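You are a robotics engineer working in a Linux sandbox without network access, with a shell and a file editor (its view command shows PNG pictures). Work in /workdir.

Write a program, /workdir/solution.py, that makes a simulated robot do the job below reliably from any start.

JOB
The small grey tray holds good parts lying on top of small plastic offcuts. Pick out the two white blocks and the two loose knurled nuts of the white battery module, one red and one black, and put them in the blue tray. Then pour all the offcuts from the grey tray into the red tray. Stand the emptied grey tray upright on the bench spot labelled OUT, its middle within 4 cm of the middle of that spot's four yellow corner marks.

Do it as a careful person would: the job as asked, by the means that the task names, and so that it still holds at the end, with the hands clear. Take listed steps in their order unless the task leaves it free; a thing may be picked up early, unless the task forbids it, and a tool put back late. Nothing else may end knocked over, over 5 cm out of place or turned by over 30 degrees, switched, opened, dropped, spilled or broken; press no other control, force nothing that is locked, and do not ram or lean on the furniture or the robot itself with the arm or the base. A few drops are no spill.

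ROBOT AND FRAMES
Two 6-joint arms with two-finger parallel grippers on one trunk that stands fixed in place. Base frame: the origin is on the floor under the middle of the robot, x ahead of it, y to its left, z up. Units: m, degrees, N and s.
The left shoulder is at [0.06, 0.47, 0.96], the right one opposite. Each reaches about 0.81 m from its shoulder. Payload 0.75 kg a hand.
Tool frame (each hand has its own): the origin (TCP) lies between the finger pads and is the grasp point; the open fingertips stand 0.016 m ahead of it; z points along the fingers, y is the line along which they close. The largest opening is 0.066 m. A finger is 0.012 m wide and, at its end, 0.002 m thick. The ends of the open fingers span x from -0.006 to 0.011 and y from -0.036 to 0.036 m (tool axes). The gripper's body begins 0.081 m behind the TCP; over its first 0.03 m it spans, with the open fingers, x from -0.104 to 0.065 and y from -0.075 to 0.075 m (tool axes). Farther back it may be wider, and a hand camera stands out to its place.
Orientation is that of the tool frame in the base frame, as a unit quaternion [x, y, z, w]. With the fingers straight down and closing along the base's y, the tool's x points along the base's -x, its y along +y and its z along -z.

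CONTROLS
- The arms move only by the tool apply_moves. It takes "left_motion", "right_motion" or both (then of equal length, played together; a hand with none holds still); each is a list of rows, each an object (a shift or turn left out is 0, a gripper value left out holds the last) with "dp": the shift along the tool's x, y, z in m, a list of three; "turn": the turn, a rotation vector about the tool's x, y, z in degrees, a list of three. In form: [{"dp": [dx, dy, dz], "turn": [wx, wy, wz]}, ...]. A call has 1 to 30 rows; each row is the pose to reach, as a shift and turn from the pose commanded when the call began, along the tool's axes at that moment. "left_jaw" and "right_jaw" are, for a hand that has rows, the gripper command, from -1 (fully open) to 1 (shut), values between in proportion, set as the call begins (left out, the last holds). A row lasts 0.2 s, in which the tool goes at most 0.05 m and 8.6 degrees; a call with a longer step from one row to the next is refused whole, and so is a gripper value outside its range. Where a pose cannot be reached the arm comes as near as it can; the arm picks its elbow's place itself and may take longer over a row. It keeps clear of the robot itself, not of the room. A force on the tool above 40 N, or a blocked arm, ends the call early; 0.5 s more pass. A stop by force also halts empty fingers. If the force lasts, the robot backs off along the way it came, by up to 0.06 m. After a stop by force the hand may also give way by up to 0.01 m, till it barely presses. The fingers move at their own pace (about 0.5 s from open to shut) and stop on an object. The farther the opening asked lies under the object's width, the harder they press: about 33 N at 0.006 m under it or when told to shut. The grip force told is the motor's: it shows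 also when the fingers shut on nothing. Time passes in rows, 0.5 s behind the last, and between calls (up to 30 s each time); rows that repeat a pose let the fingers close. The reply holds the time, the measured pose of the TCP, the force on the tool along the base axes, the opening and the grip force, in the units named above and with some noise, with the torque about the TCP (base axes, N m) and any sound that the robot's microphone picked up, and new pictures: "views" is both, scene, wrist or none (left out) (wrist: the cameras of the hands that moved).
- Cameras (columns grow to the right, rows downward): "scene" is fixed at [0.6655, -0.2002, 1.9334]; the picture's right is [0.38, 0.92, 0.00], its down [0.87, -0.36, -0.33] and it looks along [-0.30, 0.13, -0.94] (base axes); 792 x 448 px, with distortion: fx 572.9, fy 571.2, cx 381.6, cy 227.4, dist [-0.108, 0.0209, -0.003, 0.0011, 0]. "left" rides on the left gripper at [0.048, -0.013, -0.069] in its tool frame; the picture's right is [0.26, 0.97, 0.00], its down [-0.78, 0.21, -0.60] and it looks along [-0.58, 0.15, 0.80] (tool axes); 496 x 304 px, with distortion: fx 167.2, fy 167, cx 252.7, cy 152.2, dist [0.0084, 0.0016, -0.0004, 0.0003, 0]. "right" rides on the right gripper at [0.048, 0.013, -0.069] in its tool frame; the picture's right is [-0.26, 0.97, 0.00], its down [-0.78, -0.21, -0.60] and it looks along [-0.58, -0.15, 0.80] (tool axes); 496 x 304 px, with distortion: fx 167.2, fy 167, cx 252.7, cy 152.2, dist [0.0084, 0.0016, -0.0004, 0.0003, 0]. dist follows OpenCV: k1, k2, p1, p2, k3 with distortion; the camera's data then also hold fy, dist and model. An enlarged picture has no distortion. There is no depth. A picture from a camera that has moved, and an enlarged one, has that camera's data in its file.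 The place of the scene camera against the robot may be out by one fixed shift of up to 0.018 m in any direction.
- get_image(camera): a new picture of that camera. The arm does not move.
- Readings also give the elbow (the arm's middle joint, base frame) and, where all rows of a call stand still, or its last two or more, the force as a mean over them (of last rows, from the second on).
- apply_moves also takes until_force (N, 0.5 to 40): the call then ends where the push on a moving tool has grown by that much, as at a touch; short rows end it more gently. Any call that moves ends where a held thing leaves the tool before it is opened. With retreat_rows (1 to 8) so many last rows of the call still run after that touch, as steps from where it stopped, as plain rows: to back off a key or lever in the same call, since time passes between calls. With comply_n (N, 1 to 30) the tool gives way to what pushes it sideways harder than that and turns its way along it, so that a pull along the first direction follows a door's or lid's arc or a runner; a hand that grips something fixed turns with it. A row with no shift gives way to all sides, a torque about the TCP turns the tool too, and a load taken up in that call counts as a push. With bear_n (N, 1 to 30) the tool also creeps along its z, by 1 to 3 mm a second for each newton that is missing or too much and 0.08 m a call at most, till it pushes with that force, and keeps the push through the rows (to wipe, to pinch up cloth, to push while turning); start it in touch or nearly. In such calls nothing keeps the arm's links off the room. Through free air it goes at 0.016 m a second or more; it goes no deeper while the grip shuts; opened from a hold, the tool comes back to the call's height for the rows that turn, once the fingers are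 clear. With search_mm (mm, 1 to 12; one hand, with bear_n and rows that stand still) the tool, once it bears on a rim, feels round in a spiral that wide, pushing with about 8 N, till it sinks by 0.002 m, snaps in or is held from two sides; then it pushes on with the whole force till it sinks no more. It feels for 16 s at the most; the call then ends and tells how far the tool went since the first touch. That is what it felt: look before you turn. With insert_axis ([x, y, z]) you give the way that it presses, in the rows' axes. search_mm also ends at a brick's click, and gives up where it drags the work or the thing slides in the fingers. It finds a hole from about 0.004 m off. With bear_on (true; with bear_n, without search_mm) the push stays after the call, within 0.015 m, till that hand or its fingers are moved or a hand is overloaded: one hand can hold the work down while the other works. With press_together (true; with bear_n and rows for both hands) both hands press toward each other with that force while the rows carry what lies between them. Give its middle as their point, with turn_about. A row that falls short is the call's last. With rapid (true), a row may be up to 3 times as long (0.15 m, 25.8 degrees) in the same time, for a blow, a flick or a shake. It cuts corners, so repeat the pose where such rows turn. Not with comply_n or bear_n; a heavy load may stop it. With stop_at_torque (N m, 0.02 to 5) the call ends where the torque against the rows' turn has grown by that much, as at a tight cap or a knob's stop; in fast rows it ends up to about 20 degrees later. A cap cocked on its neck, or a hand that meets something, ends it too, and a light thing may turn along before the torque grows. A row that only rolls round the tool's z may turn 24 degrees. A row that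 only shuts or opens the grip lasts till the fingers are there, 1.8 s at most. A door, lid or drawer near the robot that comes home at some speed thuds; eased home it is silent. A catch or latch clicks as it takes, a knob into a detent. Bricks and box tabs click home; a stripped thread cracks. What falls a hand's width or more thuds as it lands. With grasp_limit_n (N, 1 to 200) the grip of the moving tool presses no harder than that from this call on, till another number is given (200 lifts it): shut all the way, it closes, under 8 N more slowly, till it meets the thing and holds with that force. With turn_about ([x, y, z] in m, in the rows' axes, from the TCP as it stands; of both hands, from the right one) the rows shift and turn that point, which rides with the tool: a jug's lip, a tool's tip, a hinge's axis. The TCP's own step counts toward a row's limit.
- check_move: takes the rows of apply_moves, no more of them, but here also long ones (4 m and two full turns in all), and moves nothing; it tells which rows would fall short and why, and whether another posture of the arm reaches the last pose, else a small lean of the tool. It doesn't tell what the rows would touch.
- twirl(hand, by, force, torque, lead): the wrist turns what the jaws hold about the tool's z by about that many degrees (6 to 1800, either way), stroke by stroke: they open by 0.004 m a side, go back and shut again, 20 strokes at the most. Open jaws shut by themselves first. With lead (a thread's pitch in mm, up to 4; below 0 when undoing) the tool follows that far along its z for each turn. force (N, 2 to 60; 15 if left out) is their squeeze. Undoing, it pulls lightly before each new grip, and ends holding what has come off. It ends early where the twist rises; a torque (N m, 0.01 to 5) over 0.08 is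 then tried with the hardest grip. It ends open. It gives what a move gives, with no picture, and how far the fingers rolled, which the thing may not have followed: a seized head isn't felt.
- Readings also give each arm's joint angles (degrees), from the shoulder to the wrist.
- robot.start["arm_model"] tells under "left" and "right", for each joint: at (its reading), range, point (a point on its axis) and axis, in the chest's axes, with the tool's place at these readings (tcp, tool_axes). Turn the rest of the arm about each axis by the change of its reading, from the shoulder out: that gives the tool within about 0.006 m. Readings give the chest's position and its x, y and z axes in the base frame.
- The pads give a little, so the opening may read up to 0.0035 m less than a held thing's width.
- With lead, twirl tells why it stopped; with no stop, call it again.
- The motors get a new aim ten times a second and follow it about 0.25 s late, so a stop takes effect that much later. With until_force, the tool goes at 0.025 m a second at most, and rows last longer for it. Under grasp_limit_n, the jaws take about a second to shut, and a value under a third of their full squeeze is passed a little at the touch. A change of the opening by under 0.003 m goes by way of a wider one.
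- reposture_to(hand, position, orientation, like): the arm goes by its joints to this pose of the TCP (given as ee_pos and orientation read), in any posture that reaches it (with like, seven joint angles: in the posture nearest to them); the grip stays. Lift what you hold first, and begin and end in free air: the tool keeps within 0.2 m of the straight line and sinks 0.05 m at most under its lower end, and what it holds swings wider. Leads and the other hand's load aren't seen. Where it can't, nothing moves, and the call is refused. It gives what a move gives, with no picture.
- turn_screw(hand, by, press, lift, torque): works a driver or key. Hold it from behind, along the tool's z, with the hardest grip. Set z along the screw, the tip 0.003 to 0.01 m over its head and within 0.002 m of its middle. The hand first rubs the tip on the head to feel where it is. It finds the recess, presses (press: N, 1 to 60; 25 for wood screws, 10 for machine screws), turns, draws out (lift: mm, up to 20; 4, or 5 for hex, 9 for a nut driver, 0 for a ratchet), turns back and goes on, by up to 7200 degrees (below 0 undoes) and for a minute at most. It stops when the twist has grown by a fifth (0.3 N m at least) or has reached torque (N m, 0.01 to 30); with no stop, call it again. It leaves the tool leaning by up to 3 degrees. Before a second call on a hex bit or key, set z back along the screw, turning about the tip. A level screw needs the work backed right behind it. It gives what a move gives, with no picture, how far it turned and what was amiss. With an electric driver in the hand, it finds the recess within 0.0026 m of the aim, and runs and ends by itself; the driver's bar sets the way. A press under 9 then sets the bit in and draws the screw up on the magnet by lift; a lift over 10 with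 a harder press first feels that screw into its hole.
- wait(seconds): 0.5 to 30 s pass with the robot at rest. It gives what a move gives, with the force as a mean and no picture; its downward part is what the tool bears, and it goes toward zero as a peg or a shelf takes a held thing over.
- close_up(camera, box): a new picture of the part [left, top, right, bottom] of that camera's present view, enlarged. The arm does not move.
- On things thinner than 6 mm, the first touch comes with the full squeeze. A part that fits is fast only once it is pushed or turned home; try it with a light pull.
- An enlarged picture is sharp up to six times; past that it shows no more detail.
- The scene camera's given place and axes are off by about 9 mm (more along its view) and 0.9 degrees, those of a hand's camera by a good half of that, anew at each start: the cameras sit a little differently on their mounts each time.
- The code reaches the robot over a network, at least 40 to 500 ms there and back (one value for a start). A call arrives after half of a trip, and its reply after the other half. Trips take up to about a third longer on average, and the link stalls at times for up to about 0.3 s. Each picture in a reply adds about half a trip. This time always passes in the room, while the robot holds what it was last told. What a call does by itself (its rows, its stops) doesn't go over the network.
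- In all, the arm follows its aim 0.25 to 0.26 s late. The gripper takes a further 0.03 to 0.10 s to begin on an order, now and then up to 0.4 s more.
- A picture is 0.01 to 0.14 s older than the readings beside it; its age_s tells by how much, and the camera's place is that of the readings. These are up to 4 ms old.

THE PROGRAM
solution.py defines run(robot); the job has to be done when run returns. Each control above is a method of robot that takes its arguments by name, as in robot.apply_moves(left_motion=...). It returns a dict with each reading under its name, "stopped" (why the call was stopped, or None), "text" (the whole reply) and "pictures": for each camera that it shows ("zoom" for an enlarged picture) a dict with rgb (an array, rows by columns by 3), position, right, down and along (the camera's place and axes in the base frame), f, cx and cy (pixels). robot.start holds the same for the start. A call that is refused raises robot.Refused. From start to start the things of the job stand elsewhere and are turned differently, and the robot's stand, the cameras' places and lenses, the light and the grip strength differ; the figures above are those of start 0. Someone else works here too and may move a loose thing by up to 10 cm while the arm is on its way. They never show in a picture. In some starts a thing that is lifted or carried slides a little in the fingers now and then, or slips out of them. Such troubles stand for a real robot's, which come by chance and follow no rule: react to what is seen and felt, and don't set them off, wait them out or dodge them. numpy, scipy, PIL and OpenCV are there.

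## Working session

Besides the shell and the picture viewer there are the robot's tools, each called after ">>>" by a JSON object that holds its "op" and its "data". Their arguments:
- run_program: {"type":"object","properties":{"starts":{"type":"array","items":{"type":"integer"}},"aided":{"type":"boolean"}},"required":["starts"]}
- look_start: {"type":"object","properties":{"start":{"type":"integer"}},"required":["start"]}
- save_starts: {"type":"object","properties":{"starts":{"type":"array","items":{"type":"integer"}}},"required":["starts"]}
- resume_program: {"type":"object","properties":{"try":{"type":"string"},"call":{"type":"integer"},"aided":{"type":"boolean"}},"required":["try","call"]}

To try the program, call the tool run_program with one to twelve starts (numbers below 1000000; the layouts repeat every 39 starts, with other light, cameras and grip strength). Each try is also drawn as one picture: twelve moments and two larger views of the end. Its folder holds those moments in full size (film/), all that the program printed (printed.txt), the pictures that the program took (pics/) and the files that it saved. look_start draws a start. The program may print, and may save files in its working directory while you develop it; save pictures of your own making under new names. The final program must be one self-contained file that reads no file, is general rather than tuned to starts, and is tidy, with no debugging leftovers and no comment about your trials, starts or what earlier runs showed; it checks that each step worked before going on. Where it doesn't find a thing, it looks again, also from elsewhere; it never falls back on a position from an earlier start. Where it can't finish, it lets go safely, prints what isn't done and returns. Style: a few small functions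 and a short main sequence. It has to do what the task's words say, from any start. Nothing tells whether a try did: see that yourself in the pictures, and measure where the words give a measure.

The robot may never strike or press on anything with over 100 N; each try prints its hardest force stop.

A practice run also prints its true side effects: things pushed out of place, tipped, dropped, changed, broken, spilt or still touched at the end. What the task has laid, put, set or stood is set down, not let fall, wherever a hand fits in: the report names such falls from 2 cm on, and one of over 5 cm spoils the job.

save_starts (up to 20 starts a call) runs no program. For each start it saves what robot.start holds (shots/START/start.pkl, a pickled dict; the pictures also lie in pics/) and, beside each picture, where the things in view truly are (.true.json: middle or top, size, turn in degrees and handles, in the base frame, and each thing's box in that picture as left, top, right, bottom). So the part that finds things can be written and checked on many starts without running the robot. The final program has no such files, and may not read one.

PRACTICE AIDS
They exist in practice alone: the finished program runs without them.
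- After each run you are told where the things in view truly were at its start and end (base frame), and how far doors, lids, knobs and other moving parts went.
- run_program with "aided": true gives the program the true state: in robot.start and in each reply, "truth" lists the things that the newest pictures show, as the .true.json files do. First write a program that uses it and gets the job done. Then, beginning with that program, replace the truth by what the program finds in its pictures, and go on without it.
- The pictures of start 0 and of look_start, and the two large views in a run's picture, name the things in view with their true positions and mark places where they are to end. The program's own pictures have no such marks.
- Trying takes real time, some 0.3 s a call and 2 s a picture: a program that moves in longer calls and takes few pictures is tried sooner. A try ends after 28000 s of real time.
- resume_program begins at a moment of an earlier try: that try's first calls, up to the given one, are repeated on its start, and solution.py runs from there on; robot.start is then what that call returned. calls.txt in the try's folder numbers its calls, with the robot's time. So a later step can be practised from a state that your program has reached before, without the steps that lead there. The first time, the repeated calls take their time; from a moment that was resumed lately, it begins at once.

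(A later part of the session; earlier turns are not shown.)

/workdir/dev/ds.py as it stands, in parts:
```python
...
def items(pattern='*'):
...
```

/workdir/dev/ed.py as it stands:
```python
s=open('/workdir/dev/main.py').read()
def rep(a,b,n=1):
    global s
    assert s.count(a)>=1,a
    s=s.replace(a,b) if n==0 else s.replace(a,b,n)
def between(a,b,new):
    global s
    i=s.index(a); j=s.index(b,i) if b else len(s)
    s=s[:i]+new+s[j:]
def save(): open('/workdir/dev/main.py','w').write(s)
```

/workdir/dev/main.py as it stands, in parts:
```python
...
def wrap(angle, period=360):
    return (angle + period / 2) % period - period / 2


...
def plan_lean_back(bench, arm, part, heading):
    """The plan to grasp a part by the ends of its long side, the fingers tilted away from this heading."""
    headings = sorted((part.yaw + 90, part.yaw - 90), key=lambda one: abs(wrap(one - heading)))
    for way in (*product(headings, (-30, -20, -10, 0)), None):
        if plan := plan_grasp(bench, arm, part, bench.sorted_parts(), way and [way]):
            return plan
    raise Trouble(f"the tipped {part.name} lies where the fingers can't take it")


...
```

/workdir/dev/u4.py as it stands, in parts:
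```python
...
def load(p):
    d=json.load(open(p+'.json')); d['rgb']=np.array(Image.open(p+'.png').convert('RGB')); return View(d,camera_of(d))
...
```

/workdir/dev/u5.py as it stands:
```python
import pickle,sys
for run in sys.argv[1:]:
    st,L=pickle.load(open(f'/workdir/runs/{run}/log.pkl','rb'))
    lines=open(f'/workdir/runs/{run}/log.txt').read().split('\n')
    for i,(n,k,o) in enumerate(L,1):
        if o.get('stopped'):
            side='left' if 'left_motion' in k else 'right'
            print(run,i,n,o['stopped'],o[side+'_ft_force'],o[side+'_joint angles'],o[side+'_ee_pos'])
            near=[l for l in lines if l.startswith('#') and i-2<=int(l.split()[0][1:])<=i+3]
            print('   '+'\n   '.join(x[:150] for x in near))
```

```bash
cd /workdir; sed -n 960,1410p dev/main.py
```

```text
        target = moved(red.frame, local)
        shape = (target, arm.outward(target) + swing, rise + 2 * steep, side * roll)
        first, last = pour_path(bench, hold, *shape, 2)
        if arm.reaches(first) and arm.trace([last], slack=1):
            fall = moved(last @ hold, Box("grey", (0, 0), 0).corners())[:, 2].min() - FLOOR
            around = abs(wrap(shape[1] - bearing(tool[:3, 2])))
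            cost = 20 * fall + 25 * red.outside(target) + 4 * abs(local[0]) + around / 150
            options.setdefault((swing, roll), []).append((cost, shape))
    cheapest = lambda group: sorted(group, key=lambda option: option[0])
    for cost, shape in cheapest(option for group in options.values() for option in cheapest(group)[:2]):
        path = pour_path(bench, hold, *shape, 28)
        if arm.trace(path):
            return cost, path
    return None


def plan_stand(bench, arm, hold):
    """The cost and the pose of the best way to stand the held tray on the spot."""
    options = []
    for shift, yaw in product(grid((0, 0), 0.012, 0.012, 0).reshape(-1, 3), range(0, 360, 10)):
        tray = Box("grey", bench.spot + shift, yaw)
        tool = tray.frame @ np.linalg.inv(hold)
        swing = abs(wrap(bearing(tool[:3, 2]) - arm.outward(tray.place)))
        if swing < 80 and arm.reaches(tool, raised(tool, 0.045)):
            room = min(bench.room(tool, PINCH_OPENING, [bench.trays["red"], bench.trays["blue"]]),
                       bench.to_clutter(moved(tray.frame, tray.corners())).min(), 0.03)
            if room > 0.003:
                cost = 40 * np.linalg.norm(shift) - 80 * room + abs(wrap(yaw - 90, 180)) / 60
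                options.append((cost, (cost, tool)))
    return best(options)


def plan_pinch(bench, arm, to_pour):
    """The pose that pinches a wall of the grey tray so that the rest of the job is within reach."""
    tray, options = bench.trays["grey"], []
    for side, way in product(range(4), (90, -90)):
        out = tray.yaw + 90 * side
        place = tray.place + spin(out) @ (tray.size[side % 2] / 2 - WALL / 2, 0.005 * np.sign(way), 0.036)
        tools = {tilt: pose(place, aim(out + way, tilt)) for tilt in (50, 43, 36)}
        rooms = {tilt: min(0.0025, bench.room(tool, PINCH_OPENING, bench.trays.values()))
                 for tilt, tool in tools.items()}
        tilt = max(rooms, key=rooms.get)
        tool, hold = tools[tilt], np.linalg.inv(tools[tilt]) @ tray.frame
        swing = abs(wrap(out + way - arm.outward(place)))
        if rooms[tilt] < 0 or swing > 80 or not arm.reaches(tool, raised(tool, 0.06)):
            continue
        stand = plan_stand(bench, arm, hold)
        pour = plan_pour(bench, arm, tool, hold) if to_pour else (0,)
        if pour and (stand or to_pour):
            options.append((pour[0] + (stand[0] if stand else 20) - 500 * rooms[tilt] + side % 2, tool))
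    return best(options)


# ---------------------------------------------------------------- steps

def travel(bench, arm, tool, opening=None):
    """Take the hand and its load to a pose, or as little above it as is safe."""
    load = fingers(opening or arm.opening) if arm.load is None else arm.load
    shift, twist = difference(arm.tool, tool)
    half_way = arm.tool @ pose(shift / 2, turn(twist, 0.5))
    other_way_round = [pose(half_way[:3, 3], spin(180) @ half_way[:3, :3])]
    # Dipping the fingers on the way keeps the wrist from stretching out, where it would whirl round.
    for via, extra, dip in product(([], other_way_round), (0.02, 0.01, 0), (0, 10, 20, 30, -10, -20)):
        line = [arm.tool, *straight([arm.tool, *via, tool], 0.025, 6)]
        dips = dip * np.sin(np.linspace(0, np.pi, len(line)))
        path = bench.route([arm.leaned(p, angle) for p, angle in zip(line, dips)], load, extra)
        if arm.trace(path, arm.angles, slack=2, jerk=42):
            return arm.move(*path, opening=opening if arm.load is None else None)
    raise Trouble("there is no way for the hand to its goal")


def let_go(bench, arm):
    """Open shut fingers a little and lift them clear; draw an outstretched arm in a little."""
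    if arm.held:
        frame = arm.tool @ arm.hold
        bench.note_left(Box(arm.held.kind, moved(arm.tool, arm.load.mean(0)), bearing(frame[:3, 0])))
    arm.held = arm.load = None
    if arm.reply[f"{arm.side}_grip_force"] > 1:
        arm.grip(arm.opening + RELEASE)
    clear = max(raised(arm.tool, 0.005), bench.flying(arm.tool, fingers(arm.opening), 0.024), key=height_of)
    drawn_in = pose(clear[:3, 3] - 0.02 * spin(arm.outward(clear[:3, 3]))[:, 0], clear[:3, :3])
    arm.move(*([clear] if arm.angles[2] > EASY_ELBOW else [clear, drawn_in]))


def set_down(bench, arm, tool):
    travel(bench, arm, raised(tool, 0.03))
    arm.lower(tool)
    let_go(bench, arm)


def survey(bench, arms):
    """Find the trays and the spot, from the hands too if the scene camera misses one."""
    for arm in arms:
        arm.jump(arm.rest)
    scene = bench.view()
    complete = bench.discover(scene) or bench.discover(bench.view())
    for arm, y in product(arms, (0.3, 0.0)):
        if not complete:
            place = np.array([0.5, y * arm.sign, BENCH])
            arm.jump(arm.overlook(place, 0.36, arm.outward(place)))
            picture = bench.robot.get_image(camera=arm.side)["pictures"][arm.side]
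            complete = bench.discover(View(picture, camera_of(picture)))
            arm.jump(arm.rest)
    if not complete:
        raise Trouble("the three trays and the spot are not all in sight")
    bench.map_clutter(scene)
    bench.first_view = scene


def locate(bench, arm, kind, side=0):
    """Find a tray from above, wherever it is now; each new try looks from another side."""
    guess = bench.trays[kind]
    for attempt in range(5):
        outward, swing = arm.outward(guess.place), (0, 65, -65)[(side + attempt + bench.setbacks) % 3]
        heading = outward + wrap(guess.yaw - 90 - outward + swing, 180)
        travel(bench, arm, arm.overlook(guess.place, VIEW_FROM[kind] + 0.02 * attempt, heading), JAW)
        view = arm.view()
        found = find_tray(view, kind, guess.place, 0.14, guess.yaw)
        tray = found and arm.fit_tray(view, found, 0.02, (10, 6, 4, 3, 2.5))
        bench.trays[kind] = tray or bench.trays[kind]
        if tray and apart(tray.place, guess.place) < 0.2 * VIEW_FROM[kind]:
            return
        guess = tray or found or guess
        if not tray and attempt % 2:
            travel(bench, arm, arm.rest)
            guess = bench.look_for(kind)
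    raise Trouble(f"the {kind} tray is not found again")


def look_closely(bench, arm, kind):
    """Refine a tray's place and the arm's offsets in an enlarged view. Returns it and whether they fit."""
    old = bench.trays[kind]
    view = arm.view(moved(old.frame, old.corners() * 1.15))
    tray = arm.fit_tray(view, old, 0.004, (16, 10, 6, 4, 4))
    bench.trays[kind] = tray or old
    return view, tray is not None


def come_down(bench, arm, kind, plan, height, opening=None):
    """Lower the hand to a pose planned at a tray, after making sure that the tray has stayed in place."""
    stayed = False
    for _ in range(4):
        tool, before = plan(), bench.trays[kind]
        if tool is None:
            raise Trouble(f"there is no room or reach for the hand at the {before.name}")
        travel(bench, arm, raised(tool, height), opening)
        if look_closely(bench, arm, kind)[1] or stayed:
            return arm.lower(bench.trays[kind].frame @ np.linalg.inv(before.frame) @ tool)
        locate(bench, arm, kind)
        stayed = apart(bench.trays[kind].place, before.place) < 0.01
    raise Trouble(f"the {before.name} does not stay in place")


def parts_in(bench, arm, kind, side=0):
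    """The good parts that lie in a tray, blocks first, and the view that shows them."""
    locate(bench, arm, kind, side)
    view, tray = look_closely(bench, arm, kind)[0], bench.trays[kind]
    half = 0.6 * tray.size[0]
    return [part for sort in GOOD_PARTS for part in find_parts(view, sort, tray.place, half, tray)], view


def tipped_parts(bench, arm):
    """The parts in the blue tray that are seen from three sides without showing their top."""
    tipped = []
    for side in range(3):
        parts, view = parts_in(bench, arm, "blue", side)
        suspects = [part for part in parts if not side or any(old.outside(part.place) < 0.008 for old in tipped)]
        if not (tipped := [part for part in suspects if not is_upright(view, part)]):
            break
        bench.note_sorted(parts)
    return tipped


def look_again(bench, arm, part):
    """A part as it is seen from where the hand is now."""
    tray = bench.tray_at(part.place)
    if tray:
        view, tray = look_closely(bench, arm, tray.kind)[0], bench.trays[tray.kind]
    else:
        view = arm.view(moved(part.frame, part.corners() * (4, 4, 1)))
    half, limit = (0.04, 0.012) if tray is bench.trays["grey"] else (0.06, 0.025)
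    gaps = [(apart(new.place, part.place), new) for new in find_parts(view, part.kind, part.place, half, tray)]
    seen = best(gap for gap in gaps if gap[0] < limit)
    if seen is None and part.kind in GOOD_PARTS:
        raise Trouble(f"the {part.name} is not where it was seen")
    return seen or part


def offcuts_left(bench, arm):
    """Take the arm away and look into the grey tray with the scene camera."""
    travel(bench, arm, arm.rest)
    tray = bench.trays["grey"]
    view = bench.view(moved(tray.frame, tray.corners() * 1.6))
    tray = find_tray(view, "grey", tray.place, 0.024, tray.yaw)
    return tray is not None and all(is_littered(view, Box("grey", tray.place, tray.yaw + a)) for a in (-4, 0, 4))


def strays(bench, arm, place, kinds=GOOD_PARTS):
    """The things of these kinds that lie loose on the bench around a place, the nearest first."""
    place = np.r_[place[:2], BENCH]
    travel(bench, arm, arm.overlook(place, 0.28, arm.outward(place) + (0, 35, -35)[bench.setbacks % 3]), JAW)
    view = arm.view(grid(place, 0.16, 0.16, BENCH).reshape(-1, 3))
    for tray in bench.trays.values():
        view.hide(moved(tray.frame, tray.corners()))
    parts = [part for kind in kinds for part in find_parts(view, kind, place, 0.2)]
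    return sorted((part for part in parts if bench.to_clutter(part.place) > 0.045),
                  key=lambda part: apart(part.place, place))


def align(bench, arm):
    """Find the spot's marks from the hand, and bring the scene camera in line with that."""
    travel(bench, arm, arm.overlook(bench.spot, 0.28, arm.outward(bench.spot)))
    spot = find_spot(arm.view(), bench.spot, 0.06)
    if spot is not None:
        bench.shift += spot - bench.spot
        bench.spot = spot


def calibrate_above(bench, arm, kind):
    """Bring the hand camera and the arm in line with each other."""
    distance, heading = VIEW_FROM[kind] + 0.04 * bench.setbacks, 25 * arm.sign * bench.setbacks
    arm.jump(arm.overlook(bench.trays[kind].place, distance, heading))
    arm.calibrate()
    locate(bench, arm, kind)


def get_ready(bench, arm):
    calibrate_above(bench, arm, "grey")
    align(bench, arm)
    return True


def still_missing(bench, arm):
    """The good parts that have not been taken, or that are not to be seen in the blue tray from any side."""
    sighted = Counter()
    for side in range(3):
        seen = [part for part in parts_in(bench, arm, "blue", side)[0] if bench.taken[part.kind]]
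        hidden = [old for old in bench.sorted_parts() if all(part.outside(old.place) > 0.01 for part in seen)]
        bench.note_sorted(seen + hidden)
        sighted |= Counter(part.kind for part in seen) & bench.taken
        if not (bench.delivered & GOOD_PARTS) - sighted:
            break
    return GOOD_PARTS - sighted


def draw_out(bench, arm, part):
    """Draw a part away from the grey tray's walls, with the shut fingertips on its top."""
    tray = bench.trays["grey"]
    inward = tray.frame[:3, :2] @ -np.sign((part.place - tray.place) @ tray.frame[:3, :2])
    touch = part.place + 0.002 * inward + UP * (part.size[2] - 0.007)
    leans = [aim(arm.outward(touch), tilt) for tilt in range(0, 31, 10)]
    tool = arm.easiest(pose(touch - axes @ PAD, axes) for axes in leans)
    if tool is None:
        raise Trouble(f"the {part.name} is out of reach")
    travel(bench, arm, tool, 0)
    arm.lower(tool)
    arm.move(pose(0.014 * inward, np.eye(3)) @ tool, step=0.003)
    let_go(bench, arm)


def next_part(bench, arm, missing):
    """A missing part and the plan to take it, from the grey tray or else from the bench around."""
    for place in (None, *bench.dropped_at[-1:], bench.trays["grey"].place, bench.trays["blue"].place):
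        parts = parts_in(bench, arm, "grey")[0] if place is None else strays(bench, arm, place)
        wanted = [part for part in parts if missing[part.kind]]
        for part in wanted:
            if plan := plan_grasp(bench, arm, part, [other for other in parts if other is not part]):
                return part, plan
        if wanted and place is None:
            draw_out(bench, arm, wanted[bench.setbacks % len(wanted)])
            raise Trouble("a part lay too close to the walls to be grasped")
    raise Trouble(f"no {' or '.join(missing)} is found where the fingers can take it")


def take(bench, arm, part, plan):
    """Grasp a part after a second look from just above it."""
    tool, opening, width = plan
    bench.failed_grasps.append(tool)
    travel(bench, arm, tool, opening)
    seen = look_again(bench, arm, part)
    arm.lower(pose(seen.place - part.place, np.eye(3)) @ tool)
    thinnest = 0.01 if part.kind in GOOD_PARTS else 0.002
    arm.grasp(Box(part.kind, seen.place, part.yaw, part.place[2]), thinnest, width + 0.005)
    bench.taken[part.kind] += 1
    arm.move(bench.flying(arm.tool, arm.load, 0.018))
    bench.failed_grasps.clear()


def sort_parts(bench, arm):
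    """Move one more good part to the blue tray, or tell that all are seen there."""
    missing = still_missing(bench, arm)
    if missing:
        part, plan = next_part(bench, arm, missing)
        take(bench, arm, part, plan)
        come_down(bench, arm, "blue", lambda: plan_drop(bench, arm, sum(missing.values()) - 1), 0.03)
        bench.delivered[part.kind] += 1
        let_go(bench, arm)
    return not missing


def tumble(bench, arm):
    """Turn a tipped part in the blue tray over by a quarter, always the same way, or tell that none is seen."""
    if arm.mount is None:
        calibrate_above(bench, arm, "blue")
    if tipped := tipped_parts(bench, arm):
        part, heading = tipped[0], arm.outward(bench.trays["blue"].place) - 80 * arm.sign
        bench.note_sorted([other for other in bench.sorted_parts() if other.outside(part.place) > 0])
        travel(bench, arm, raised(plan_lean_back(bench, arm, part, heading)[0], 0.05), JAW)
        part = look_again(bench, arm, part)
        take(bench, arm, part, plan_lean_back(bench, arm, part, heading))
        come_down(bench, arm, "blue", lambda: plan_lean_over(bench, arm, heading), 0.03)
        let_go(bench, arm)
    return not tipped


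def pinch(bench, arm, to_pour):
    """Pinch a wall of the grey tray."""
    come_down(bench, arm, "grey", lambda: plan_pinch(bench, arm, to_pour), 0, PINCH_OPENING)
    arm.grasp(bench.trays["grey"], 0.0008, 0.006)
    del bench.trays["grey"]


def pour(bench, arm):
    """Empty the held tray into the red one and turn it upright again."""
    for _ in range(3):
        plan = plan_pour(bench, arm, arm.tool, arm.hold)
        if plan is None:
            raise Trouble("the red tray is out of reach with this hold")
        path = plan[1]
        travel(bench, arm, path[0])
        before, bench.trays["red"] = bench.trays["red"], bench.look_for("red")
        if bench.trays["red"] is before:
            break
    arm.move(*path)
    arm.move(*path[-2:-5:-1], *path[-3:])
    bench.poured = True
    arm.move(*path[::-1])


def clear_tray(bench, arm):
    """Pour the grey tray out and stand it on the spot, or tell that it is seen there empty."""
    if not bench.poured:
        locate(bench, arm, "red")
    locate(bench, arm, "grey")
    look_closely(bench, arm, "grey")
    full = not bench.poured or offcuts_left(bench, arm)
    if not full and np.linalg.norm(bench.trays["grey"].place - bench.spot) < 0.028:
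        return True
    pinch(bench, arm, full)
    if full:
        pour(bench, arm)
    plan = plan_stand(bench, arm, arm.hold)
    if plan is None:
        raise Trouble("the spot is out of reach with this hold")
    set_down(bench, arm, plan[1])
    return False


def clear_spill(bench, arm):
    """Move one spilt offcut from the bench to the red tray, or tell that none is seen."""
    travel(bench, arm, arm.rest)
    for place in bench.look_for_spill():
        offcuts = [one for one in strays(bench, arm, place, OFFCUTS) if apart(one.place, place) < 0.06]
        for offcut in offcuts:
            if plan := plan_grasp(bench, arm, offcut, [other for other in offcuts if other is not offcut]):
                take(bench, arm, offcut, plan)
                locate(bench, arm, "red")
                come_down(bench, arm, "red", lambda: plan_discard(bench, arm), 0.03)
                let_go(bench, arm)
                return False
        if offcuts:
            raise Trouble("a spilt offcut lies where the fingers can't take it")
    return True


def withdraw(bench, arm):
    travel(bench, arm, arm.rest)
    return True


def put_back(bench, arm):
    """Set what is held down where it was taken, or else as low as it goes here, and lift the hand clear."""
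    with suppress(Trouble):
        if arm.holds():
            return set_down(bench, arm, arm.held.frame @ np.linalg.inv(arm.hold))
    with suppress(Trouble):
        if arm.holds():
            arm.move(min(arm.tool, bench.flying(arm.tool, arm.load, 0), key=height_of))
    with suppress(Trouble):
        let_go(bench, arm)


def persist(step, bench, arm, rounds):
    """Repeat a step till it tells that its goal is reached; after trouble, put back what is held."""
    for _ in range(rounds):
        try:
            done = step(bench, arm)
            bench.setbacks = 0
            if done:
                return True
        except Trouble as trouble:
            print("Setback:", trouble)
            bench.setbacks += 1
            put_back(bench, arm)
    return False


def turn_upright(bench, arm, arms):
    """If a part lies tipped in the blue tray, let the arm nearest to it set that right."""
    if persist(lambda *_: not tipped_parts(bench, arm), bench, arm, 1):
        return
    helper = min(arms, key=lambda one: apart(one.shoulder, bench.trays["blue"].place))
    if not (persist(withdraw, bench, arm, 3) and persist(tumble, bench, helper, 9)):
        print("Not done: a part is not seen upright in the blue tray")
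    if not (persist(withdraw, bench, helper, 3) and persist(sort_parts, bench, arm, 6)):
        print("Not done: not all good parts are seen in the blue tray")


def work(bench, arm, arms):
    """Do the steps of the job in their order."""
    if not persist(get_ready, bench, arm, 4):
        raise Trouble("nothing is sorted or poured, as the hand camera can't be brought in line")
    if not persist(sort_parts, bench, arm, 18):
        print("Not done: not all good parts are seen in the blue tray")
        if GOOD_PARTS - bench.delivered:
            raise Trouble("nothing is poured, as a good part may still be in the grey tray")
    turn_upright(bench, arm, arms)
    if not persist(clear_tray, bench, arm, 6):
        raise Trouble("the grey tray is not seen empty on the spot")
    if not persist(clear_spill, bench, arm, 10):
        raise Trouble("an offcut is still seen on the bench")


def run(robot):
    bench, arms, arm = Bench(robot), [Arm(robot, side) for side in ("left", "right")], None
    try:
        survey(bench, arms)
        arm = arms[int(bench.trays["grey"].place[1] < 0)]
        work(bench, arm, arms)
    except Trouble as trouble:
        print("Not done:", trouble)
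    if arm and not persist(withdraw, bench, arm, 3):
        print("Not done: the arm is not back at rest")
```

```bash
cd /workdir; sed -n '/KNOCKED/,$p' runs/047_start23/log.txt | grep -E "grip|plan_lean|plan_grasp \[|let_go" | cut -c1-160; cat dev/x6.py
```

```text
#162 240s plan_grasp [ 515.  -168.1  903.7] h90 t10 o37 
#165 246s plan_grasp [ 513.5 -165.6  903.7] h90 t10 o37 
#170 251s grip 0.0 -> 21.6 [ 513.1 -165.4  906.3] h90 t10 
#171 252s plan_lean_over [ 520.8 -175.7  912.7] h118 t48 
#176 259s grip 32.6 -> 32.4 [ 519.5 -173.5  912.2] h118 t48 
#177 260s let_go  
#187 275s plan_grasp [ 516.7 -155.6  904.5] h45 t0 o37 
#189 279s plan_grasp [ 513.2 -152.8  904.5] h90 t0 o37 
#194 285s grip 0.0 -> 21.6 [ 511.5 -152.6  903.9] h90 t0 
#195 286s plan_lean_over [ 518.1 -174.4  910. ] h118 t48 
#200 293s grip 32.6 -> 32.6 [ 516.5 -172.6  908.7] h118 t48 
#201 294s let_go  
#211 308s plan_grasp [ 516.2 -161.2  904.5] h0 t0 o37 
#213 311s plan_grasp [ 513.1 -156.8  904.5] h90 t0 o37 
#218 320s grip 0.0 -> 21.8 [ 510.2 -153.1  901.2] h90 t0 
#219 320s plan_lean_over [ 516.3 -172.6  909.4] h118 t48 
#224 327s grip 32.8 -> 32.8 [ 514.9 -172.3  905.8] h118 t48 
#225 328s let_go  
#235 343s plan_grasp [ 516.7 -161.3  904.5] h0 t0 o37 
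#237 346s plan_grasp [ 512.8 -157.8  904.5] h90 t0 o37 
#243 355s grip 0.0 -> 21.8 [ 510.9 -154.7  900.2] h90 t0 
#244 356s plan_lean_over [ 517.4 -172.5  908.2] h118 t48 
#249 363s grip 32.8 -> 32.8 [ 513.9 -174.3  906.7] h117 t48 
#250 364s let_go  
#260 379s plan_grasp [ 511.3 -165.2  903.7] h90 t10 o37 
#263 385s plan_grasp [ 511.  -162.4  903.7] h90 t10 o37 
#268 391s grip 0.0 -> 21.8 [ 509.2 -163.2  900.5] h90 t10 
#269 392s plan_lean_over [ 512.5 -176.   905.4] h119 t48 
#274 399s grip 32.8 -> 32.8 [ 510.9 -173.   904.4] h118 t48 
#275 400s let_go  
#285 415s plan_grasp [ 507.1 -158.   903.7] h90 t10 o37 
#288 421s plan_grasp [ 506.2 -155.6  903.7] h90 t10 o37 
#293 426s grip 0.0 -> 21.8 [ 506.8 -157.1  905.7] h89 t10 
#294 427s plan_lean_over [ 516.8 -179.3  907.5] h119 t48 
#299 434s grip 32.8 -> 32.8 [ 515.3 -176.7  906.2] h118 t48 
#300 435s let_go  
#310 450s plan_grasp [ 508.5 -155.8  904.5] h90 t0 o37 
#313 456s plan_grasp [ 510.9 -156.3  904.5] h0 t0 o37 
#318 464s grip 0.0 -> 21.4 [ 512.7 -159.9  907.1] h0 t1 
#319 465s plan_lean_over [ 513.8 -177.7  913.4] h119 t48 
#325 474s grip 32.4 -> 32.4 [ 512.2 -175.5  912.2] h118 t48 
#326 476s let_go  
#336 490s plan_grasp [ 509.3 -159.4  904.5] h45 t0 o37 
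#338 494s plan_grasp [ 505.4 -158.4  903.7] h90 t10 o37 
#343 501s grip 0.0 -> 21.6 [ 504.4 -157.1  905.5] h90 t10 
#344 502s plan_lean_over [ 514.7 -180.5  909.4] h118 t48 
#349 509s grip 32.6 -> 32.6 [ 512.1 -178.2  905.2] h118 t48 
#350 510s let_go  
#360 524s plan_grasp [ 509.5 -159.5  904.5] h45 t0 o37 
#362 528s plan_grasp [ 505.6 -158.6  903.7] h90 t10 o37 
#367 535s grip 0.0 -> 21.8 [ 504.2 -156.7  900.5] h91 t10 
#368 536s plan_lean_over [ 512.4 -178.2  906.7] h118 t48 
#373 543s grip 32.8 -> 32.8 [ 510.1 -176.   904.4] h117 t48 
#374 544s let_go  


# ---- test: knock one sorted part over by 1 or 2 quarters at a random yaw, then let the program right it
_tu = turn_upright
_wrap(G, 'is_upright', lambda r, v, p: None if r else 'TIPPED ' + _bx(p))
_wrap(G, 'plan_lean_over', lambda r, *a: _tl(r))
def turn_upright(bench, arm, arms):
    g = np.random.default_rng(int(bench.robot.start['pictures']['scene']['rgb'].sum()) + SEED)
    helper, kind, n, end = arms[1], list(GOOD_PARTS)[g.choice(3, p=(0.45, 0.1, 0.45))], g.integers(1, 3), g.random() < 0.3
    withdraw(bench, arm)
    if helper.mount is None: calibrate_above(bench, helper, 'blue')
    last, H = None, helper.outward(bench.trays['blue'].place) + 80
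    for k in range(n):
        parts = parts_in(bench, helper, 'blue')[0]; bench.note_sorted(parts)
        cands = [p for p in parts if p.kind == kind]
        part = cands[g.integers(len(cands))] if last is None else min(cands, key=lambda p: apart(p.place, last))
        bench.note_sorted([o for o in parts if o is not part])
        if k == 0 and (end or part.round): part = Box(part.kind, part.place, H + 90 if part.round else part.yaw + 90, FLOOR)
        try:
            take(bench, helper, part, plan_lean_back(bench, helper, part, H))
            h = H if k < n - 1 else H - g.uniform(0, 150)
            come_down(bench, helper, 'blue', lambda: next((t for t in (plan_lean_over(bench, helper, x) for x in (h, H)) if t is not None), None), 0.03)
            last = moved(helper.tool, helper.load.mean(0))
            let_go(bench, helper)
        except Trouble as e:
            print('setup', e); put_back(bench, helper)
    withdraw(bench, helper)
    helper.grip(JAW)
    if helper is not arm: helper.mount = None; helper.offsets = np.zeros(6)
    print('knocked', kind, n, 'end' * bool(end), 'call', len(_LOG)); _say('KNOCKED')
    _tu(bench, arm, arms)
    print('tumbles', sum('plan_lean_over' in l for l in _LINES[_LINES.index('KNOCKED'):]))
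    raise Trouble('test ends')
```

```bash
cd /workdir/dev; cp main.py main_v11.py; python3 - <<'E'
from ed import *
rep('''    headings = sorted((part.yaw + 90, part.yaw - 90), key=lambda one: abs(wrap(one - heading)))
''','''    # A nut that lies on its face has no long side, so every other time a nut's outline is not heeded.
    yaw = heading + 90 if part.round and bench.taken[part.kind] % 2 == 0 else part.yaw
    headings = sorted((yaw + 90, yaw - 90), key=lambda one: abs(wrap(one - heading)))
''')
save()
E
cd ..; (cat dev/main.py dev/tail.py; echo "SEED=2"; cat dev/x6.py) > solution.py; python3 -c "import ast;ast.parse(open('solution.py').read())"; grep -n "def plan_lean_back" -A12 dev/main.py
```

```text
912:def plan_lean_back(bench, arm, part, heading):
913-    """The plan to grasp a part by the ends of its long side, the fingers tilted away from this heading."""
914-    # A nut that lies on its face has no long side, so every other time a nut's outline is not heeded.
915-    yaw = heading + 90 if part.round and bench.taken[part.kind] % 2 == 0 else part.yaw
916-    headings = sorted((yaw + 90, yaw - 90), key=lambda one: abs(wrap(one - heading)))
917-    for way in (*product(headings, (-30, -20, -10, 0)), None):
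918-        if plan := plan_grasp(bench, arm, part, bench.sorted_parts(), way and [way]):
919-            return plan
920-    raise Trouble(f"the tipped {part.name} lies where the fingers can't take it")
921-
922-
923-def plan_lean_over(bench, arm, heading):
924-    """The pose that sets the load on a roomy patch of the blue tray, the fingers tilted towards this heading."""
```

>>> {"op": "run_program", "data": {"starts": [23,9,12,26], "aided": true}}

```text
start 23: the program ran to its end; ended at 189 s after 126 calls; force stops 1, the hardest at 40 N; side effects: none; picture: runs/048_start23/film.png
truly, at the start (base frame, m): spacer block middle [0.47, 0.116, 0.9], turned 90.0 degrees; busbar tray top [0.501, -0.113, 0.884], turned -50.0 degrees; spacer block middle [0.47, 0.185, 0.898], turned 89.0 degrees; knurled terminal nut middle [0.486, 0.148, 0.894], turned 89.0 degrees; knurled terminal nut middle [0.454, 0.149, 0.894], turned 92.0 degrees; scrap tray middle [0.47, 0.15, 0.9], turned 90.0 degrees; reject tray middle [0.414, 0.375, 0.9], turned 94.0 degrees; plastic offcut middle [0.485, 0.125, 0.887], turned 90.0 degrees; plastic offcut middle [0.485, 0.17, 0.887], turned 110.0 degrees; plastic offcut middle [0.455, 0.125, 0.887], turned 130.0 degrees; plastic offcut middle [0.455, 0.17, 0.887], turned 150.0 degrees; outfeed spot top [0.69, 0.18, 0.88], turned 90.0 degrees; knurled terminal nut middle [0.654, 0.45, 0.946], turned -87.0 degrees
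truly, at the end (base frame, m): spacer block middle [0.512, -0.166, 0.894], turned 87.0 degrees; busbar tray top [0.501, -0.113, 0.884], turned -50.0 degrees; spacer block middle [0.478, -0.104, 0.893], turned 125.0 degrees; knurled terminal nut middle [0.447, -0.06, 0.891], turned 41.0 degrees; knurled terminal nut middle [0.484, -0.027, 0.891], turned 52.0 degrees; scrap tray middle [0.47, 0.149, 0.9], turned 90.0 degrees; reject tray middle [0.414, 0.375, 0.9], turned 94.0 degrees; plastic offcut middle [0.485, 0.127, 0.887], turned 89.0 degrees; plastic offcut middle [0.485, 0.171, 0.887], turned 110.0 degrees; plastic offcut middle [0.449, 0.111, 0.887], turned 94.0 degrees; plastic offcut middle [0.454, 0.17, 0.887], turned 154.0 degrees; outfeed spot top [0.69, 0.18, 0.88], turned 90.0 degrees
truly, parts that move: test button slides from 0 (shut) to 3 (open) mm: -0 at the start, -0 to -0 on the way, -0 at the end; probe switch turns from 0 (shut) to 90 (open) degrees: 0 at the start, 0 to 0 on the way, 0 at the end
knocked block 1  call 120
tumbles 0
Not done: test ends
calls 126 clock 188.7

start 9: the program ran to its end; ended at 330 s after 220 calls; force stops 0; side effects: none; picture: runs/048_start9/film.png
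truly, at the start (base frame, m): spacer block middle [0.42, 0.066, 0.9], turned 90.0 degrees; busbar tray top [0.408, -0.198, 0.884], turned -71.0 degrees; spacer block middle [0.42, 0.135, 0.898], turned 89.0 degrees; knurled terminal nut middle [0.436, 0.098, 0.894], turned 89.0 degrees; knurled terminal nut middle [0.404, 0.099, 0.894], turned 92.0 degrees; scrap tray middle [0.42, 0.1, 0.9], turned 90.0 degrees; reject tray middle [0.434, 0.368, 0.9], turned 99.0 degrees; plastic offcut middle [0.435, 0.075, 0.887], turned 90.0 degrees; plastic offcut middle [0.435, 0.12, 0.887], turned 110.0 degrees; plastic offcut middle [0.405, 0.075, 0.887], turned 130.0 degrees; plastic offcut middle [0.405, 0.12, 0.887], turned 150.0 degrees; outfeed spot top [0.64, 0.13, 0.88], turned 90.0 degrees; busbar tray middle [0.408, -0.198, 0.89], turned -71.0 degrees; sponge middle [0.6, -0.375, 0.896]; knurled terminal nut middle [0.604, 0.4, 0.946], turned -87.0 degrees
truly, at the end (base frame, m): spacer block middle [0.426, -0.135, 0.894], turned 123.0 degrees; busbar tray top [0.408, -0.198, 0.884], turned -71.0 degrees; spacer block middle [0.389, -0.17, 0.893], turned 116.0 degrees; knurled terminal nut middle [0.351, -0.147, 0.891], turned 30.0 degrees; knurled terminal nut middle [0.401, -0.266, 0.891], turned -1.0 degrees; scrap tray middle [0.42, 0.1, 0.9], turned 90.0 degrees; reject tray middle [0.434, 0.368, 0.9], turned 99.0 degrees; plastic offcut middle [0.435, 0.078, 0.887], turned 87.0 degrees; plastic offcut middle [0.436, 0.115, 0.887], turned 109.0 degrees; plastic offcut middle [0.403, 0.074, 0.887], turned 127.0 degrees; plastic offcut middle [0.405, 0.115, 0.887], turned 150.0 degrees; outfeed spot top [0.64, 0.13, 0.88], turned 90.0 degrees; knurled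 terminal nut middle [0.596, 0.54, 0.946], turned -87.0 degrees
truly, parts that move: test button slides from 0 (shut) to 3 (open) mm: -0 at the start, -0 to -0 on the way, -0 at the end; probe switch turns from 0 (shut) to 90 (open) degrees: 0 at the start, 0 to 0 on the way, 0 at the end
Setback: the black nut is not where it was seen
knocked black nut 2  call 140
tumbles 2
Not done: test ends
calls 220 clock 329.9

start 12: the program ran to its end; ended at 310 s after 210 calls; force stops 0; side effects: none; picture: runs/048_start12/film.png
truly, at the start (base frame, m): spacer block middle [0.37, 0.116, 0.9], turned 90.0 degrees; busbar tray top [0.323, -0.13, 0.884], turned -70.0 degrees; spacer block middle [0.37, 0.185, 0.898], turned 89.0 degrees; knurled terminal nut middle [0.386, 0.148, 0.894], turned 89.0 degrees; knurled terminal nut middle [0.354, 0.149, 0.894], turned 92.0 degrees; scrap tray middle [0.37, 0.15, 0.9], turned 90.0 degrees; reject tray middle [0.332, 0.436, 0.9], turned -80.0 degrees; plastic offcut middle [0.385, 0.125, 0.887], turned 90.0 degrees; plastic offcut middle [0.385, 0.17, 0.887], turned 110.0 degrees; plastic offcut middle [0.355, 0.125, 0.887], turned 130.0 degrees; plastic offcut middle [0.355, 0.17, 0.887], turned 150.0 degrees; outfeed spot top [0.59, 0.18, 0.88], turned 90.0 degrees; knurled terminal nut middle [0.554, 0.45, 0.946], turned -87.0 degrees; sponge middle [0.55, -0.325, 0.896]; battery module middle [0.55, 0.52, 0.913], turned -87.0 degrees; busbar tray middle [0.323, -0.13, 0.89], turned -70.0 degrees
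truly, at the end (base frame, m): spacer block middle [0.345, -0.081, 0.894], turned 117.0 degrees; busbar tray top [0.323, -0.13, 0.884], turned -70.0 degrees; spacer block middle [0.32, -0.199, 0.893], turned -138.0 degrees; knurled terminal nut middle [0.266, -0.064, 0.891], turned 23.0 degrees; knurled terminal nut middle [0.316, -0.049, 0.891], turned 34.0 degrees; scrap tray middle [0.37, 0.15, 0.9], turned 90.0 degrees; reject tray middle [0.332, 0.436, 0.9], turned -80.0 degrees; plastic offcut middle [0.383, 0.127, 0.887], turned 86.0 degrees; plastic offcut middle [0.385, 0.171, 0.887], turned 110.0 degrees; plastic offcut middle [0.354, 0.107, 0.887], turned 135.0 degrees; plastic offcut middle [0.355, 0.171, 0.887], turned 152.0 degrees; outfeed spot top [0.59, 0.18, 0.88], turned 90.0 degrees; knurled terminal nut middle [0.546, 0.59, 0.946], turned -87.0 degrees; battery module middle [0.55, 0.52, 0.913], turned -87.0 degrees; knurled terminal nut middle [0.554, 0.45, 0.946], turned -87.0 degrees
truly, parts that move: test button slides from 0 (shut) to 3 (open) mm: -0 at the start, -0 to -0 on the way, -0 at the end; emergency stop button slides from 0 (shut) to 8 (open) mm: 0 at the start, 0 to 0 on the way, 0 at the end
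knocked block 1  call 110
tumbles 3
Not done: test ends
calls 210 clock 309.5

start 26: the program ran to its end; ended at 318 s after 206 calls; force stops 0; side effects: none; picture: runs/048_start26/film.png
truly, at the start (base frame, m): spacer block middle [0.42, 0.066, 0.9], turned 90.0 degrees; busbar tray top [0.424, -0.137, 0.884], turned 177.0 degrees; spacer block middle [0.42, 0.135, 0.898], turned 89.0 degrees; knurled terminal nut middle [0.436, 0.098, 0.894], turned 89.0 degrees; knurled terminal nut middle [0.404, 0.099, 0.894], turned 92.0 degrees; scrap tray middle [0.42, 0.1, 0.9], turned 90.0 degrees; reject tray middle [0.396, 0.396, 0.9], turned 124.0 degrees; plastic offcut middle [0.435, 0.075, 0.887], turned 90.0 degrees; plastic offcut middle [0.435, 0.12, 0.887], turned 110.0 degrees; plastic offcut middle [0.405, 0.075, 0.887], turned 130.0 degrees; plastic offcut middle [0.405, 0.12, 0.887], turned 150.0 degrees; outfeed spot top [0.64, 0.13, 0.88], turned 90.0 degrees; sponge middle [0.6, -0.375, 0.896]; knurled terminal nut middle [0.604, 0.4, 0.946], turned -87.0 degrees
truly, at the end (base frame, m): spacer block middle [0.441, -0.106, 0.894], turned 120.0 degrees; busbar tray top [0.424, -0.137, 0.884], turned 177.0 degrees; spacer block middle [0.41, -0.169, 0.893], turned -148.0 degrees; knurled terminal nut middle [0.358, -0.134, 0.891], turned 30.0 degrees; knurled terminal nut middle [0.355, -0.094, 0.891], turned 32.0 degrees; scrap tray middle [0.42, 0.102, 0.9], turned 90.0 degrees; reject tray middle [0.396, 0.396, 0.9], turned 124.0 degrees; plastic offcut middle [0.434, 0.077, 0.887], turned 83.0 degrees; plastic offcut middle [0.435, 0.124, 0.887], turned 109.0 degrees; plastic offcut middle [0.4, 0.058, 0.887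], turned 84.0 degrees; plastic offcut middle [0.404, 0.123, 0.887], turned 152.0 degrees; outfeed spot top [0.64, 0.13, 0.88], turned 90.0 degrees; knurled terminal nut middle [0.596, 0.54, 0.946], turned -87.0 degrees
truly, parts that move: test button slides from 0 (shut) to 3 (open) mm: -0 at the start, -0 to -0 on the way, -0 at the end; probe switch turns from 0 (shut) to 90 (open) degrees: 0 at the start, 0 to 0 on the way, 0 at the end
knocked block 2  call 130
tumbles 2
Not done: test ends
calls 206 clock 317.6
```

```bash
cd /workdir; python3 dev/u5.py runs/048_start23 2>&1 | tail -8; grep -n -i -B3 -A3 "stop" runs/048_start23/log.txt | cut -c1-200 | head -40; python3 - <<'E'
import pickle,numpy as np
L=pickle.load(open('dev/layouts.pkl','rb'))
print(type(L)); 
k=list(L)[0] if isinstance(L,dict) else 0
print(L[k])
E
sed 's/^    withdraw(bench, arm)$/    kind, n = "black nut", 2; withdraw(bench, arm)/' dev/x6.py > dev/x6b.py; (cat dev/main.py dev/tail.py; echo "SEED=2"; cat dev/x6b.py) > solution.py
```

```text
Traceback (most recent call last):
  File "/workdir/dev/u5.py", line 3, in <module>
    st,L=pickle.load(open(f'/workdir/runs/{run}/log.pkl','rb'))
                     ~~~~^^^^^^^^^^^^^^^^^^^^^^^^^^^^^^^^^^^^^
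FileNotFoundError: [Errno 2] No such file or directory: '/workdir/runs/runs/048_start23/log.pkl'
<class 'dict'>
{'spacer block': [0.47, 0.116, 90.0], 'busbar tray': [0.444, -0.067, 48.0], 'knurled terminal nut': [0.486, 0.148, 89.0], 'scrap tray': [0.47, 0.15, 90.0], 'reject tray': [0.446, 0.347, -175.0], 'plastic offcut': [0.485, 0.125, 90.0], 'outfeed spot': [0.69, 0.18, 90.0]}
```

```bash
cd /workdir; python3 dev/u5.py 048_start23 2>&1 | tail -8; python3 - <<'E'
import pickle,numpy as np
L=pickle.load(open('dev/layouts.pkl','rb'))
r=[]
for k,v in L.items():
    b=np.array(v['busbar tray'][:2]); r.append((min(np.linalg.norm(b-(0.06,s*0.47)) for s in (1,-1)),k,b))
print([(k,round(d,3)) for d,k,b in sorted(r,key=lambda x:-x[0])[:10]])
E
```

```text
048_start23 70 apply_moves stopped in row 4 (left hand): the force on the tool passed its limit at 40 N (the readings are from after the stop); the commanded pose is now the measured one [-21.0, 27.2, -7.7] [53.0, 48.0, 0.0, 37.8, 1.2, 68.8, -3.9] [0.4469, -0.0493, 0.9575]
   #68 96s grip 35.4 -> 35.4 [445.1 -56.9 908.5] h-54 t25 
   #69 97s move [445.1 -56.9 946. ] h-54 t25 err [0.8 0.1 3.9] [-0.2 -0.5  0. ] F[-20  28  -7] w35.4 
   #69 97s let_go  
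   #71 100s jump [446.1 -50.5 971.7] h-59 t25 err [ 0.  -0.6  0.7] [0.1 0.1 0. ] F[-20  27  -9] 
   #73 107s move [ 446.7    6.2 1060.5] h-112 t35 err [0.1 0.1 0.4] [-0.4  0.1 -0. ] F[ 18 -21   8] w66.0 
[(29, np.float64(0.589)), (4, np.float64(0.583)), (23, np.float64(0.567)), (0, np.float64(0.557)), (5, np.float64(0.521)), (15, np.float64(0.515)), (36, np.float64(0.515)), (34, np.float64(0.51)), (10, np.float64(0.506)), (26, np.float64(0.493))]
```

>>> {"op": "run_program", "data": {"starts": [23,29,4,0], "aided": true}}

```text
start 23: the program ran to its end; ended at 358 s after 236 calls; force stops 0; side effects: none; picture: runs/049_start23/film.png
truly, at the start (base frame, m): spacer block middle [0.47, 0.116, 0.9], turned 90.0 degrees; busbar tray top [0.501, -0.113, 0.884], turned -50.0 degrees; spacer block middle [0.47, 0.185, 0.898], turned 89.0 degrees; knurled terminal nut middle [0.486, 0.148, 0.894], turned 89.0 degrees; knurled terminal nut middle [0.454, 0.149, 0.894], turned 92.0 degrees; scrap tray middle [0.47, 0.15, 0.9], turned 90.0 degrees; reject tray middle [0.414, 0.375, 0.9], turned 94.0 degrees; plastic offcut middle [0.485, 0.125, 0.887], turned 90.0 degrees; plastic offcut middle [0.485, 0.17, 0.887], turned 110.0 degrees; plastic offcut middle [0.455, 0.125, 0.887], turned 130.0 degrees; plastic offcut middle [0.455, 0.17, 0.887], turned 150.0 degrees; outfeed spot top [0.69, 0.18, 0.88], turned 90.0 degrees; knurled terminal nut middle [0.654, 0.45, 0.946], turned -87.0 degrees
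truly, at the end (base frame, m): spacer block middle [0.505, -0.069, 0.894], turned 129.0 degrees; busbar tray top [0.501, -0.113, 0.884], turned -50.0 degrees; spacer block middle [0.47, -0.098, 0.893], turned 125.0 degrees; knurled terminal nut middle [0.484, -0.021, 0.891], turned 50.0 degrees; knurled terminal nut middle [0.512, -0.172, 0.891], turned -121.0 degrees; scrap tray middle [0.47, 0.151, 0.9], turned 90.0 degrees; reject tray middle [0.414, 0.375, 0.9], turned 94.0 degrees; plastic offcut middle [0.482, 0.127, 0.887], turned 80.0 degrees; plastic offcut middle [0.485, 0.17, 0.887], turned 110.0 degrees; plastic offcut middle [0.453, 0.122, 0.887], turned 146.0 degrees; plastic offcut middle [0.454, 0.17, 0.887], turned 151.0 degrees; outfeed spot top [0.69, 0.18, 0.88], turned 90.0 degrees
truly, parts that move: test button slides from 0 (shut) to 3 (open) mm: -0 at the start, -0 to -0 on the way, -0 at the end; probe switch turns from 0 (shut) to 90 (open) degrees: 0 at the start, 0 to 0 on the way, 0 at the end
knocked black nut 2  call 135
tumbles 3
Not done: test ends
calls 236 clock 357.7

start 29: the program ran to its end; ended at 331 s after 229 calls; force stops 0; side effects: none; picture: runs/049_start29/film.png
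truly, at the start (base frame, m): spacer block middle [0.47, 0.116, 0.9], turned 90.0 degrees; busbar tray top [0.547, -0.138, 0.884], turned -90.0 degrees; spacer block middle [0.47, 0.185, 0.898], turned 89.0 degrees; knurled terminal nut middle [0.486, 0.148, 0.894], turned 89.0 degrees; knurled terminal nut middle [0.454, 0.149, 0.894], turned 92.0 degrees; scrap tray middle [0.47, 0.15, 0.9], turned 90.0 degrees; reject tray middle [0.478, 0.387, 0.9], turned -79.0 degrees; plastic offcut middle [0.485, 0.125, 0.887], turned 90.0 degrees; plastic offcut middle [0.485, 0.17, 0.887], turned 110.0 degrees; plastic offcut middle [0.455, 0.125, 0.887], turned 130.0 degrees; plastic offcut middle [0.455, 0.17, 0.887], turned 150.0 degrees; outfeed spot top [0.69, 0.18, 0.88], turned 90.0 degrees
truly, at the end (base frame, m): spacer block middle [0.589, -0.055, 0.894], turned 136.0 degrees; busbar tray top [0.556, -0.133, 0.884], turned -88.0 degrees; spacer block middle [0.547, -0.074, 0.893], turned 133.0 degrees; knurled terminal nut middle [0.52, -0.125, 0.891], turned 46.0 degrees; knurled terminal nut middle [0.532, -0.197, 0.891], turned 148.0 degrees; scrap tray middle [0.47, 0.151, 0.9], turned 90.0 degrees; reject tray middle [0.478, 0.387, 0.9], turned -79.0 degrees; plastic offcut middle [0.485, 0.128, 0.887], turned 87.0 degrees; plastic offcut middle [0.484, 0.167, 0.887], turned 111.0 degrees; plastic offcut middle [0.454, 0.116, 0.887], turned 130.0 degrees; plastic offcut middle [0.454, 0.172, 0.887], turned 151.0 degrees; outfeed spot top [0.69, 0.18, 0.88], turned 90.0 degrees
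truly, parts that move: test button slides from 0 (shut) to 3 (open) mm: -0 at the start, -0 to -0 on the way, -0 at the end; probe switch turns from 0 (shut) to 90 (open) degrees: 0 at the start, 0 to 0 on the way, 0 at the end
knocked black nut 2 end call 129
tumbles 3
Not done: test ends
calls 229 clock 330.9

start 4: the program ran to its end; ended at 204 s after 140 calls; force stops 0; side effects: module/black nut tipped; picture: runs/049_start4/film.png
truly, at the start (base frame, m): spacer block middle [0.47, 0.116, 0.9], turned 90.0 degrees; busbar tray top [0.507, -0.096, 0.884], turned 47.0 degrees; spacer block middle [0.47, 0.185, 0.898], turned 89.0 degrees; knurled terminal nut middle [0.486, 0.148, 0.894], turned 89.0 degrees; knurled terminal nut middle [0.454, 0.149, 0.894], turned 92.0 degrees; scrap tray middle [0.47, 0.15, 0.9], turned 90.0 degrees; reject tray middle [0.424, 0.398, 0.9], turned -73.0 degrees; plastic offcut middle [0.485, 0.125, 0.887], turned 90.0 degrees; plastic offcut middle [0.485, 0.17, 0.887], turned 110.0 degrees; plastic offcut middle [0.455, 0.125, 0.887], turned 130.0 degrees; plastic offcut middle [0.455, 0.17, 0.887], turned 150.0 degrees; outfeed spot top [0.69, 0.18, 0.88], turned 90.0 degrees
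truly, at the end (base frame, m): spacer block middle [0.544, -0.037, 0.894], turned 133.0 degrees; busbar tray top [0.507, -0.096, 0.884], turned 47.0 degrees; spacer block middle [0.432, -0.108, 0.893], turned 125.0 degrees; knurled terminal nut middle [0.477, -0.079, 0.891], turned 31.0 degrees; knurled terminal nut middle [0.49, -0.166, 0.896], turned -103.0 degrees; scrap tray middle [0.47, 0.151, 0.9], turned 90.0 degrees; reject tray middle [0.424, 0.398, 0.9], turned -73.0 degrees; plastic offcut middle [0.484, 0.128, 0.887], turned 88.0 degrees; plastic offcut middle [0.485, 0.167, 0.887], turned 110.0 degrees; plastic offcut middle [0.452, 0.121, 0.887], turned 118.0 degrees; plastic offcut middle [0.455, 0.17, 0.887], turned 151.0 degrees; outfeed spot top [0.69, 0.18, 0.88], turned 90.0 degrees
truly, parts that move: test button slides from 0 (shut) to 3 (open) mm: -0 at the start, -0 to -0 on the way, -0 at the end; probe switch turns from 0 (shut) to 90 (open) degrees: 0 at the start, 0 to 0 on the way, 0 at the end
knocked black nut 2 end call 127
tumbles 0
Not done: test ends
calls 140 clock 203.7

start 0: the program ran to its end; ended at 331 s after 185 calls; force stops 0; side effects: none; picture: runs/049_start0/film.png
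truly, at the start (base frame, m): spacer block middle [0.47, 0.116, 0.9], turned 90.0 degrees; busbar tray top [0.444, -0.067, 0.884], turned 48.0 degrees; spacer block middle [0.47, 0.185, 0.898], turned 89.0 degrees; knurled terminal nut middle [0.486, 0.148, 0.894], turned 89.0 degrees; knurled terminal nut middle [0.454, 0.149, 0.894], turned 92.0 degrees; scrap tray middle [0.47, 0.15, 0.9], turned 90.0 degrees; reject tray middle [0.446, 0.347, 0.9], turned -175.0 degrees; plastic offcut middle [0.485, 0.125, 0.887], turned 90.0 degrees; plastic offcut middle [0.485, 0.17, 0.887], turned 110.0 degrees; plastic offcut middle [0.455, 0.125, 0.887], turned 130.0 degrees; plastic offcut middle [0.455, 0.17, 0.887], turned 150.0 degrees; outfeed spot top [0.69, 0.18, 0.88], turned 90.0 degrees; busbar tray middle [0.444, -0.067, 0.89], turned 48.0 degrees
truly, at the end (base frame, m): spacer block middle [0.501, -0.046, 0.894], turned 127.0 degrees; busbar tray top [0.438, -0.068, 0.884], turned 48.0 degrees; spacer block middle [0.446, -0.04, 0.893], turned 127.0 degrees; knurled terminal nut middle [0.402, -0.051, 0.891], turned 42.0 degrees; knurled terminal nut middle [0.402, -0.119, 0.891], turned -127.0 degrees; scrap tray middle [0.47, 0.152, 0.9], turned 91.0 degrees; reject tray middle [0.446, 0.347, 0.9], turned -175.0 degrees; plastic offcut middle [0.485, 0.132, 0.887], turned 89.0 degrees; plastic offcut middle [0.484, 0.168, 0.887], turned 111.0 degrees; plastic offcut middle [0.454, 0.125, 0.887], turned 130.0 degrees; plastic offcut middle [0.455, 0.172, 0.887], turned 153.0 degrees; outfeed spot top [0.69, 0.18, 0.88], turned 90.0 degrees
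truly, parts that move: test button slides from 0 (shut) to 3 (open) mm: -0 at the start, -0 to -0 on the way, -0 at the end; probe switch turns from 0 (shut) to 90 (open) degrees: 0 at the start, 0 to 0 on the way, 0 at the end
knocked black nut 2  call 131
tumbles 1
Not done: test ends
calls 185 clock 331.1
```

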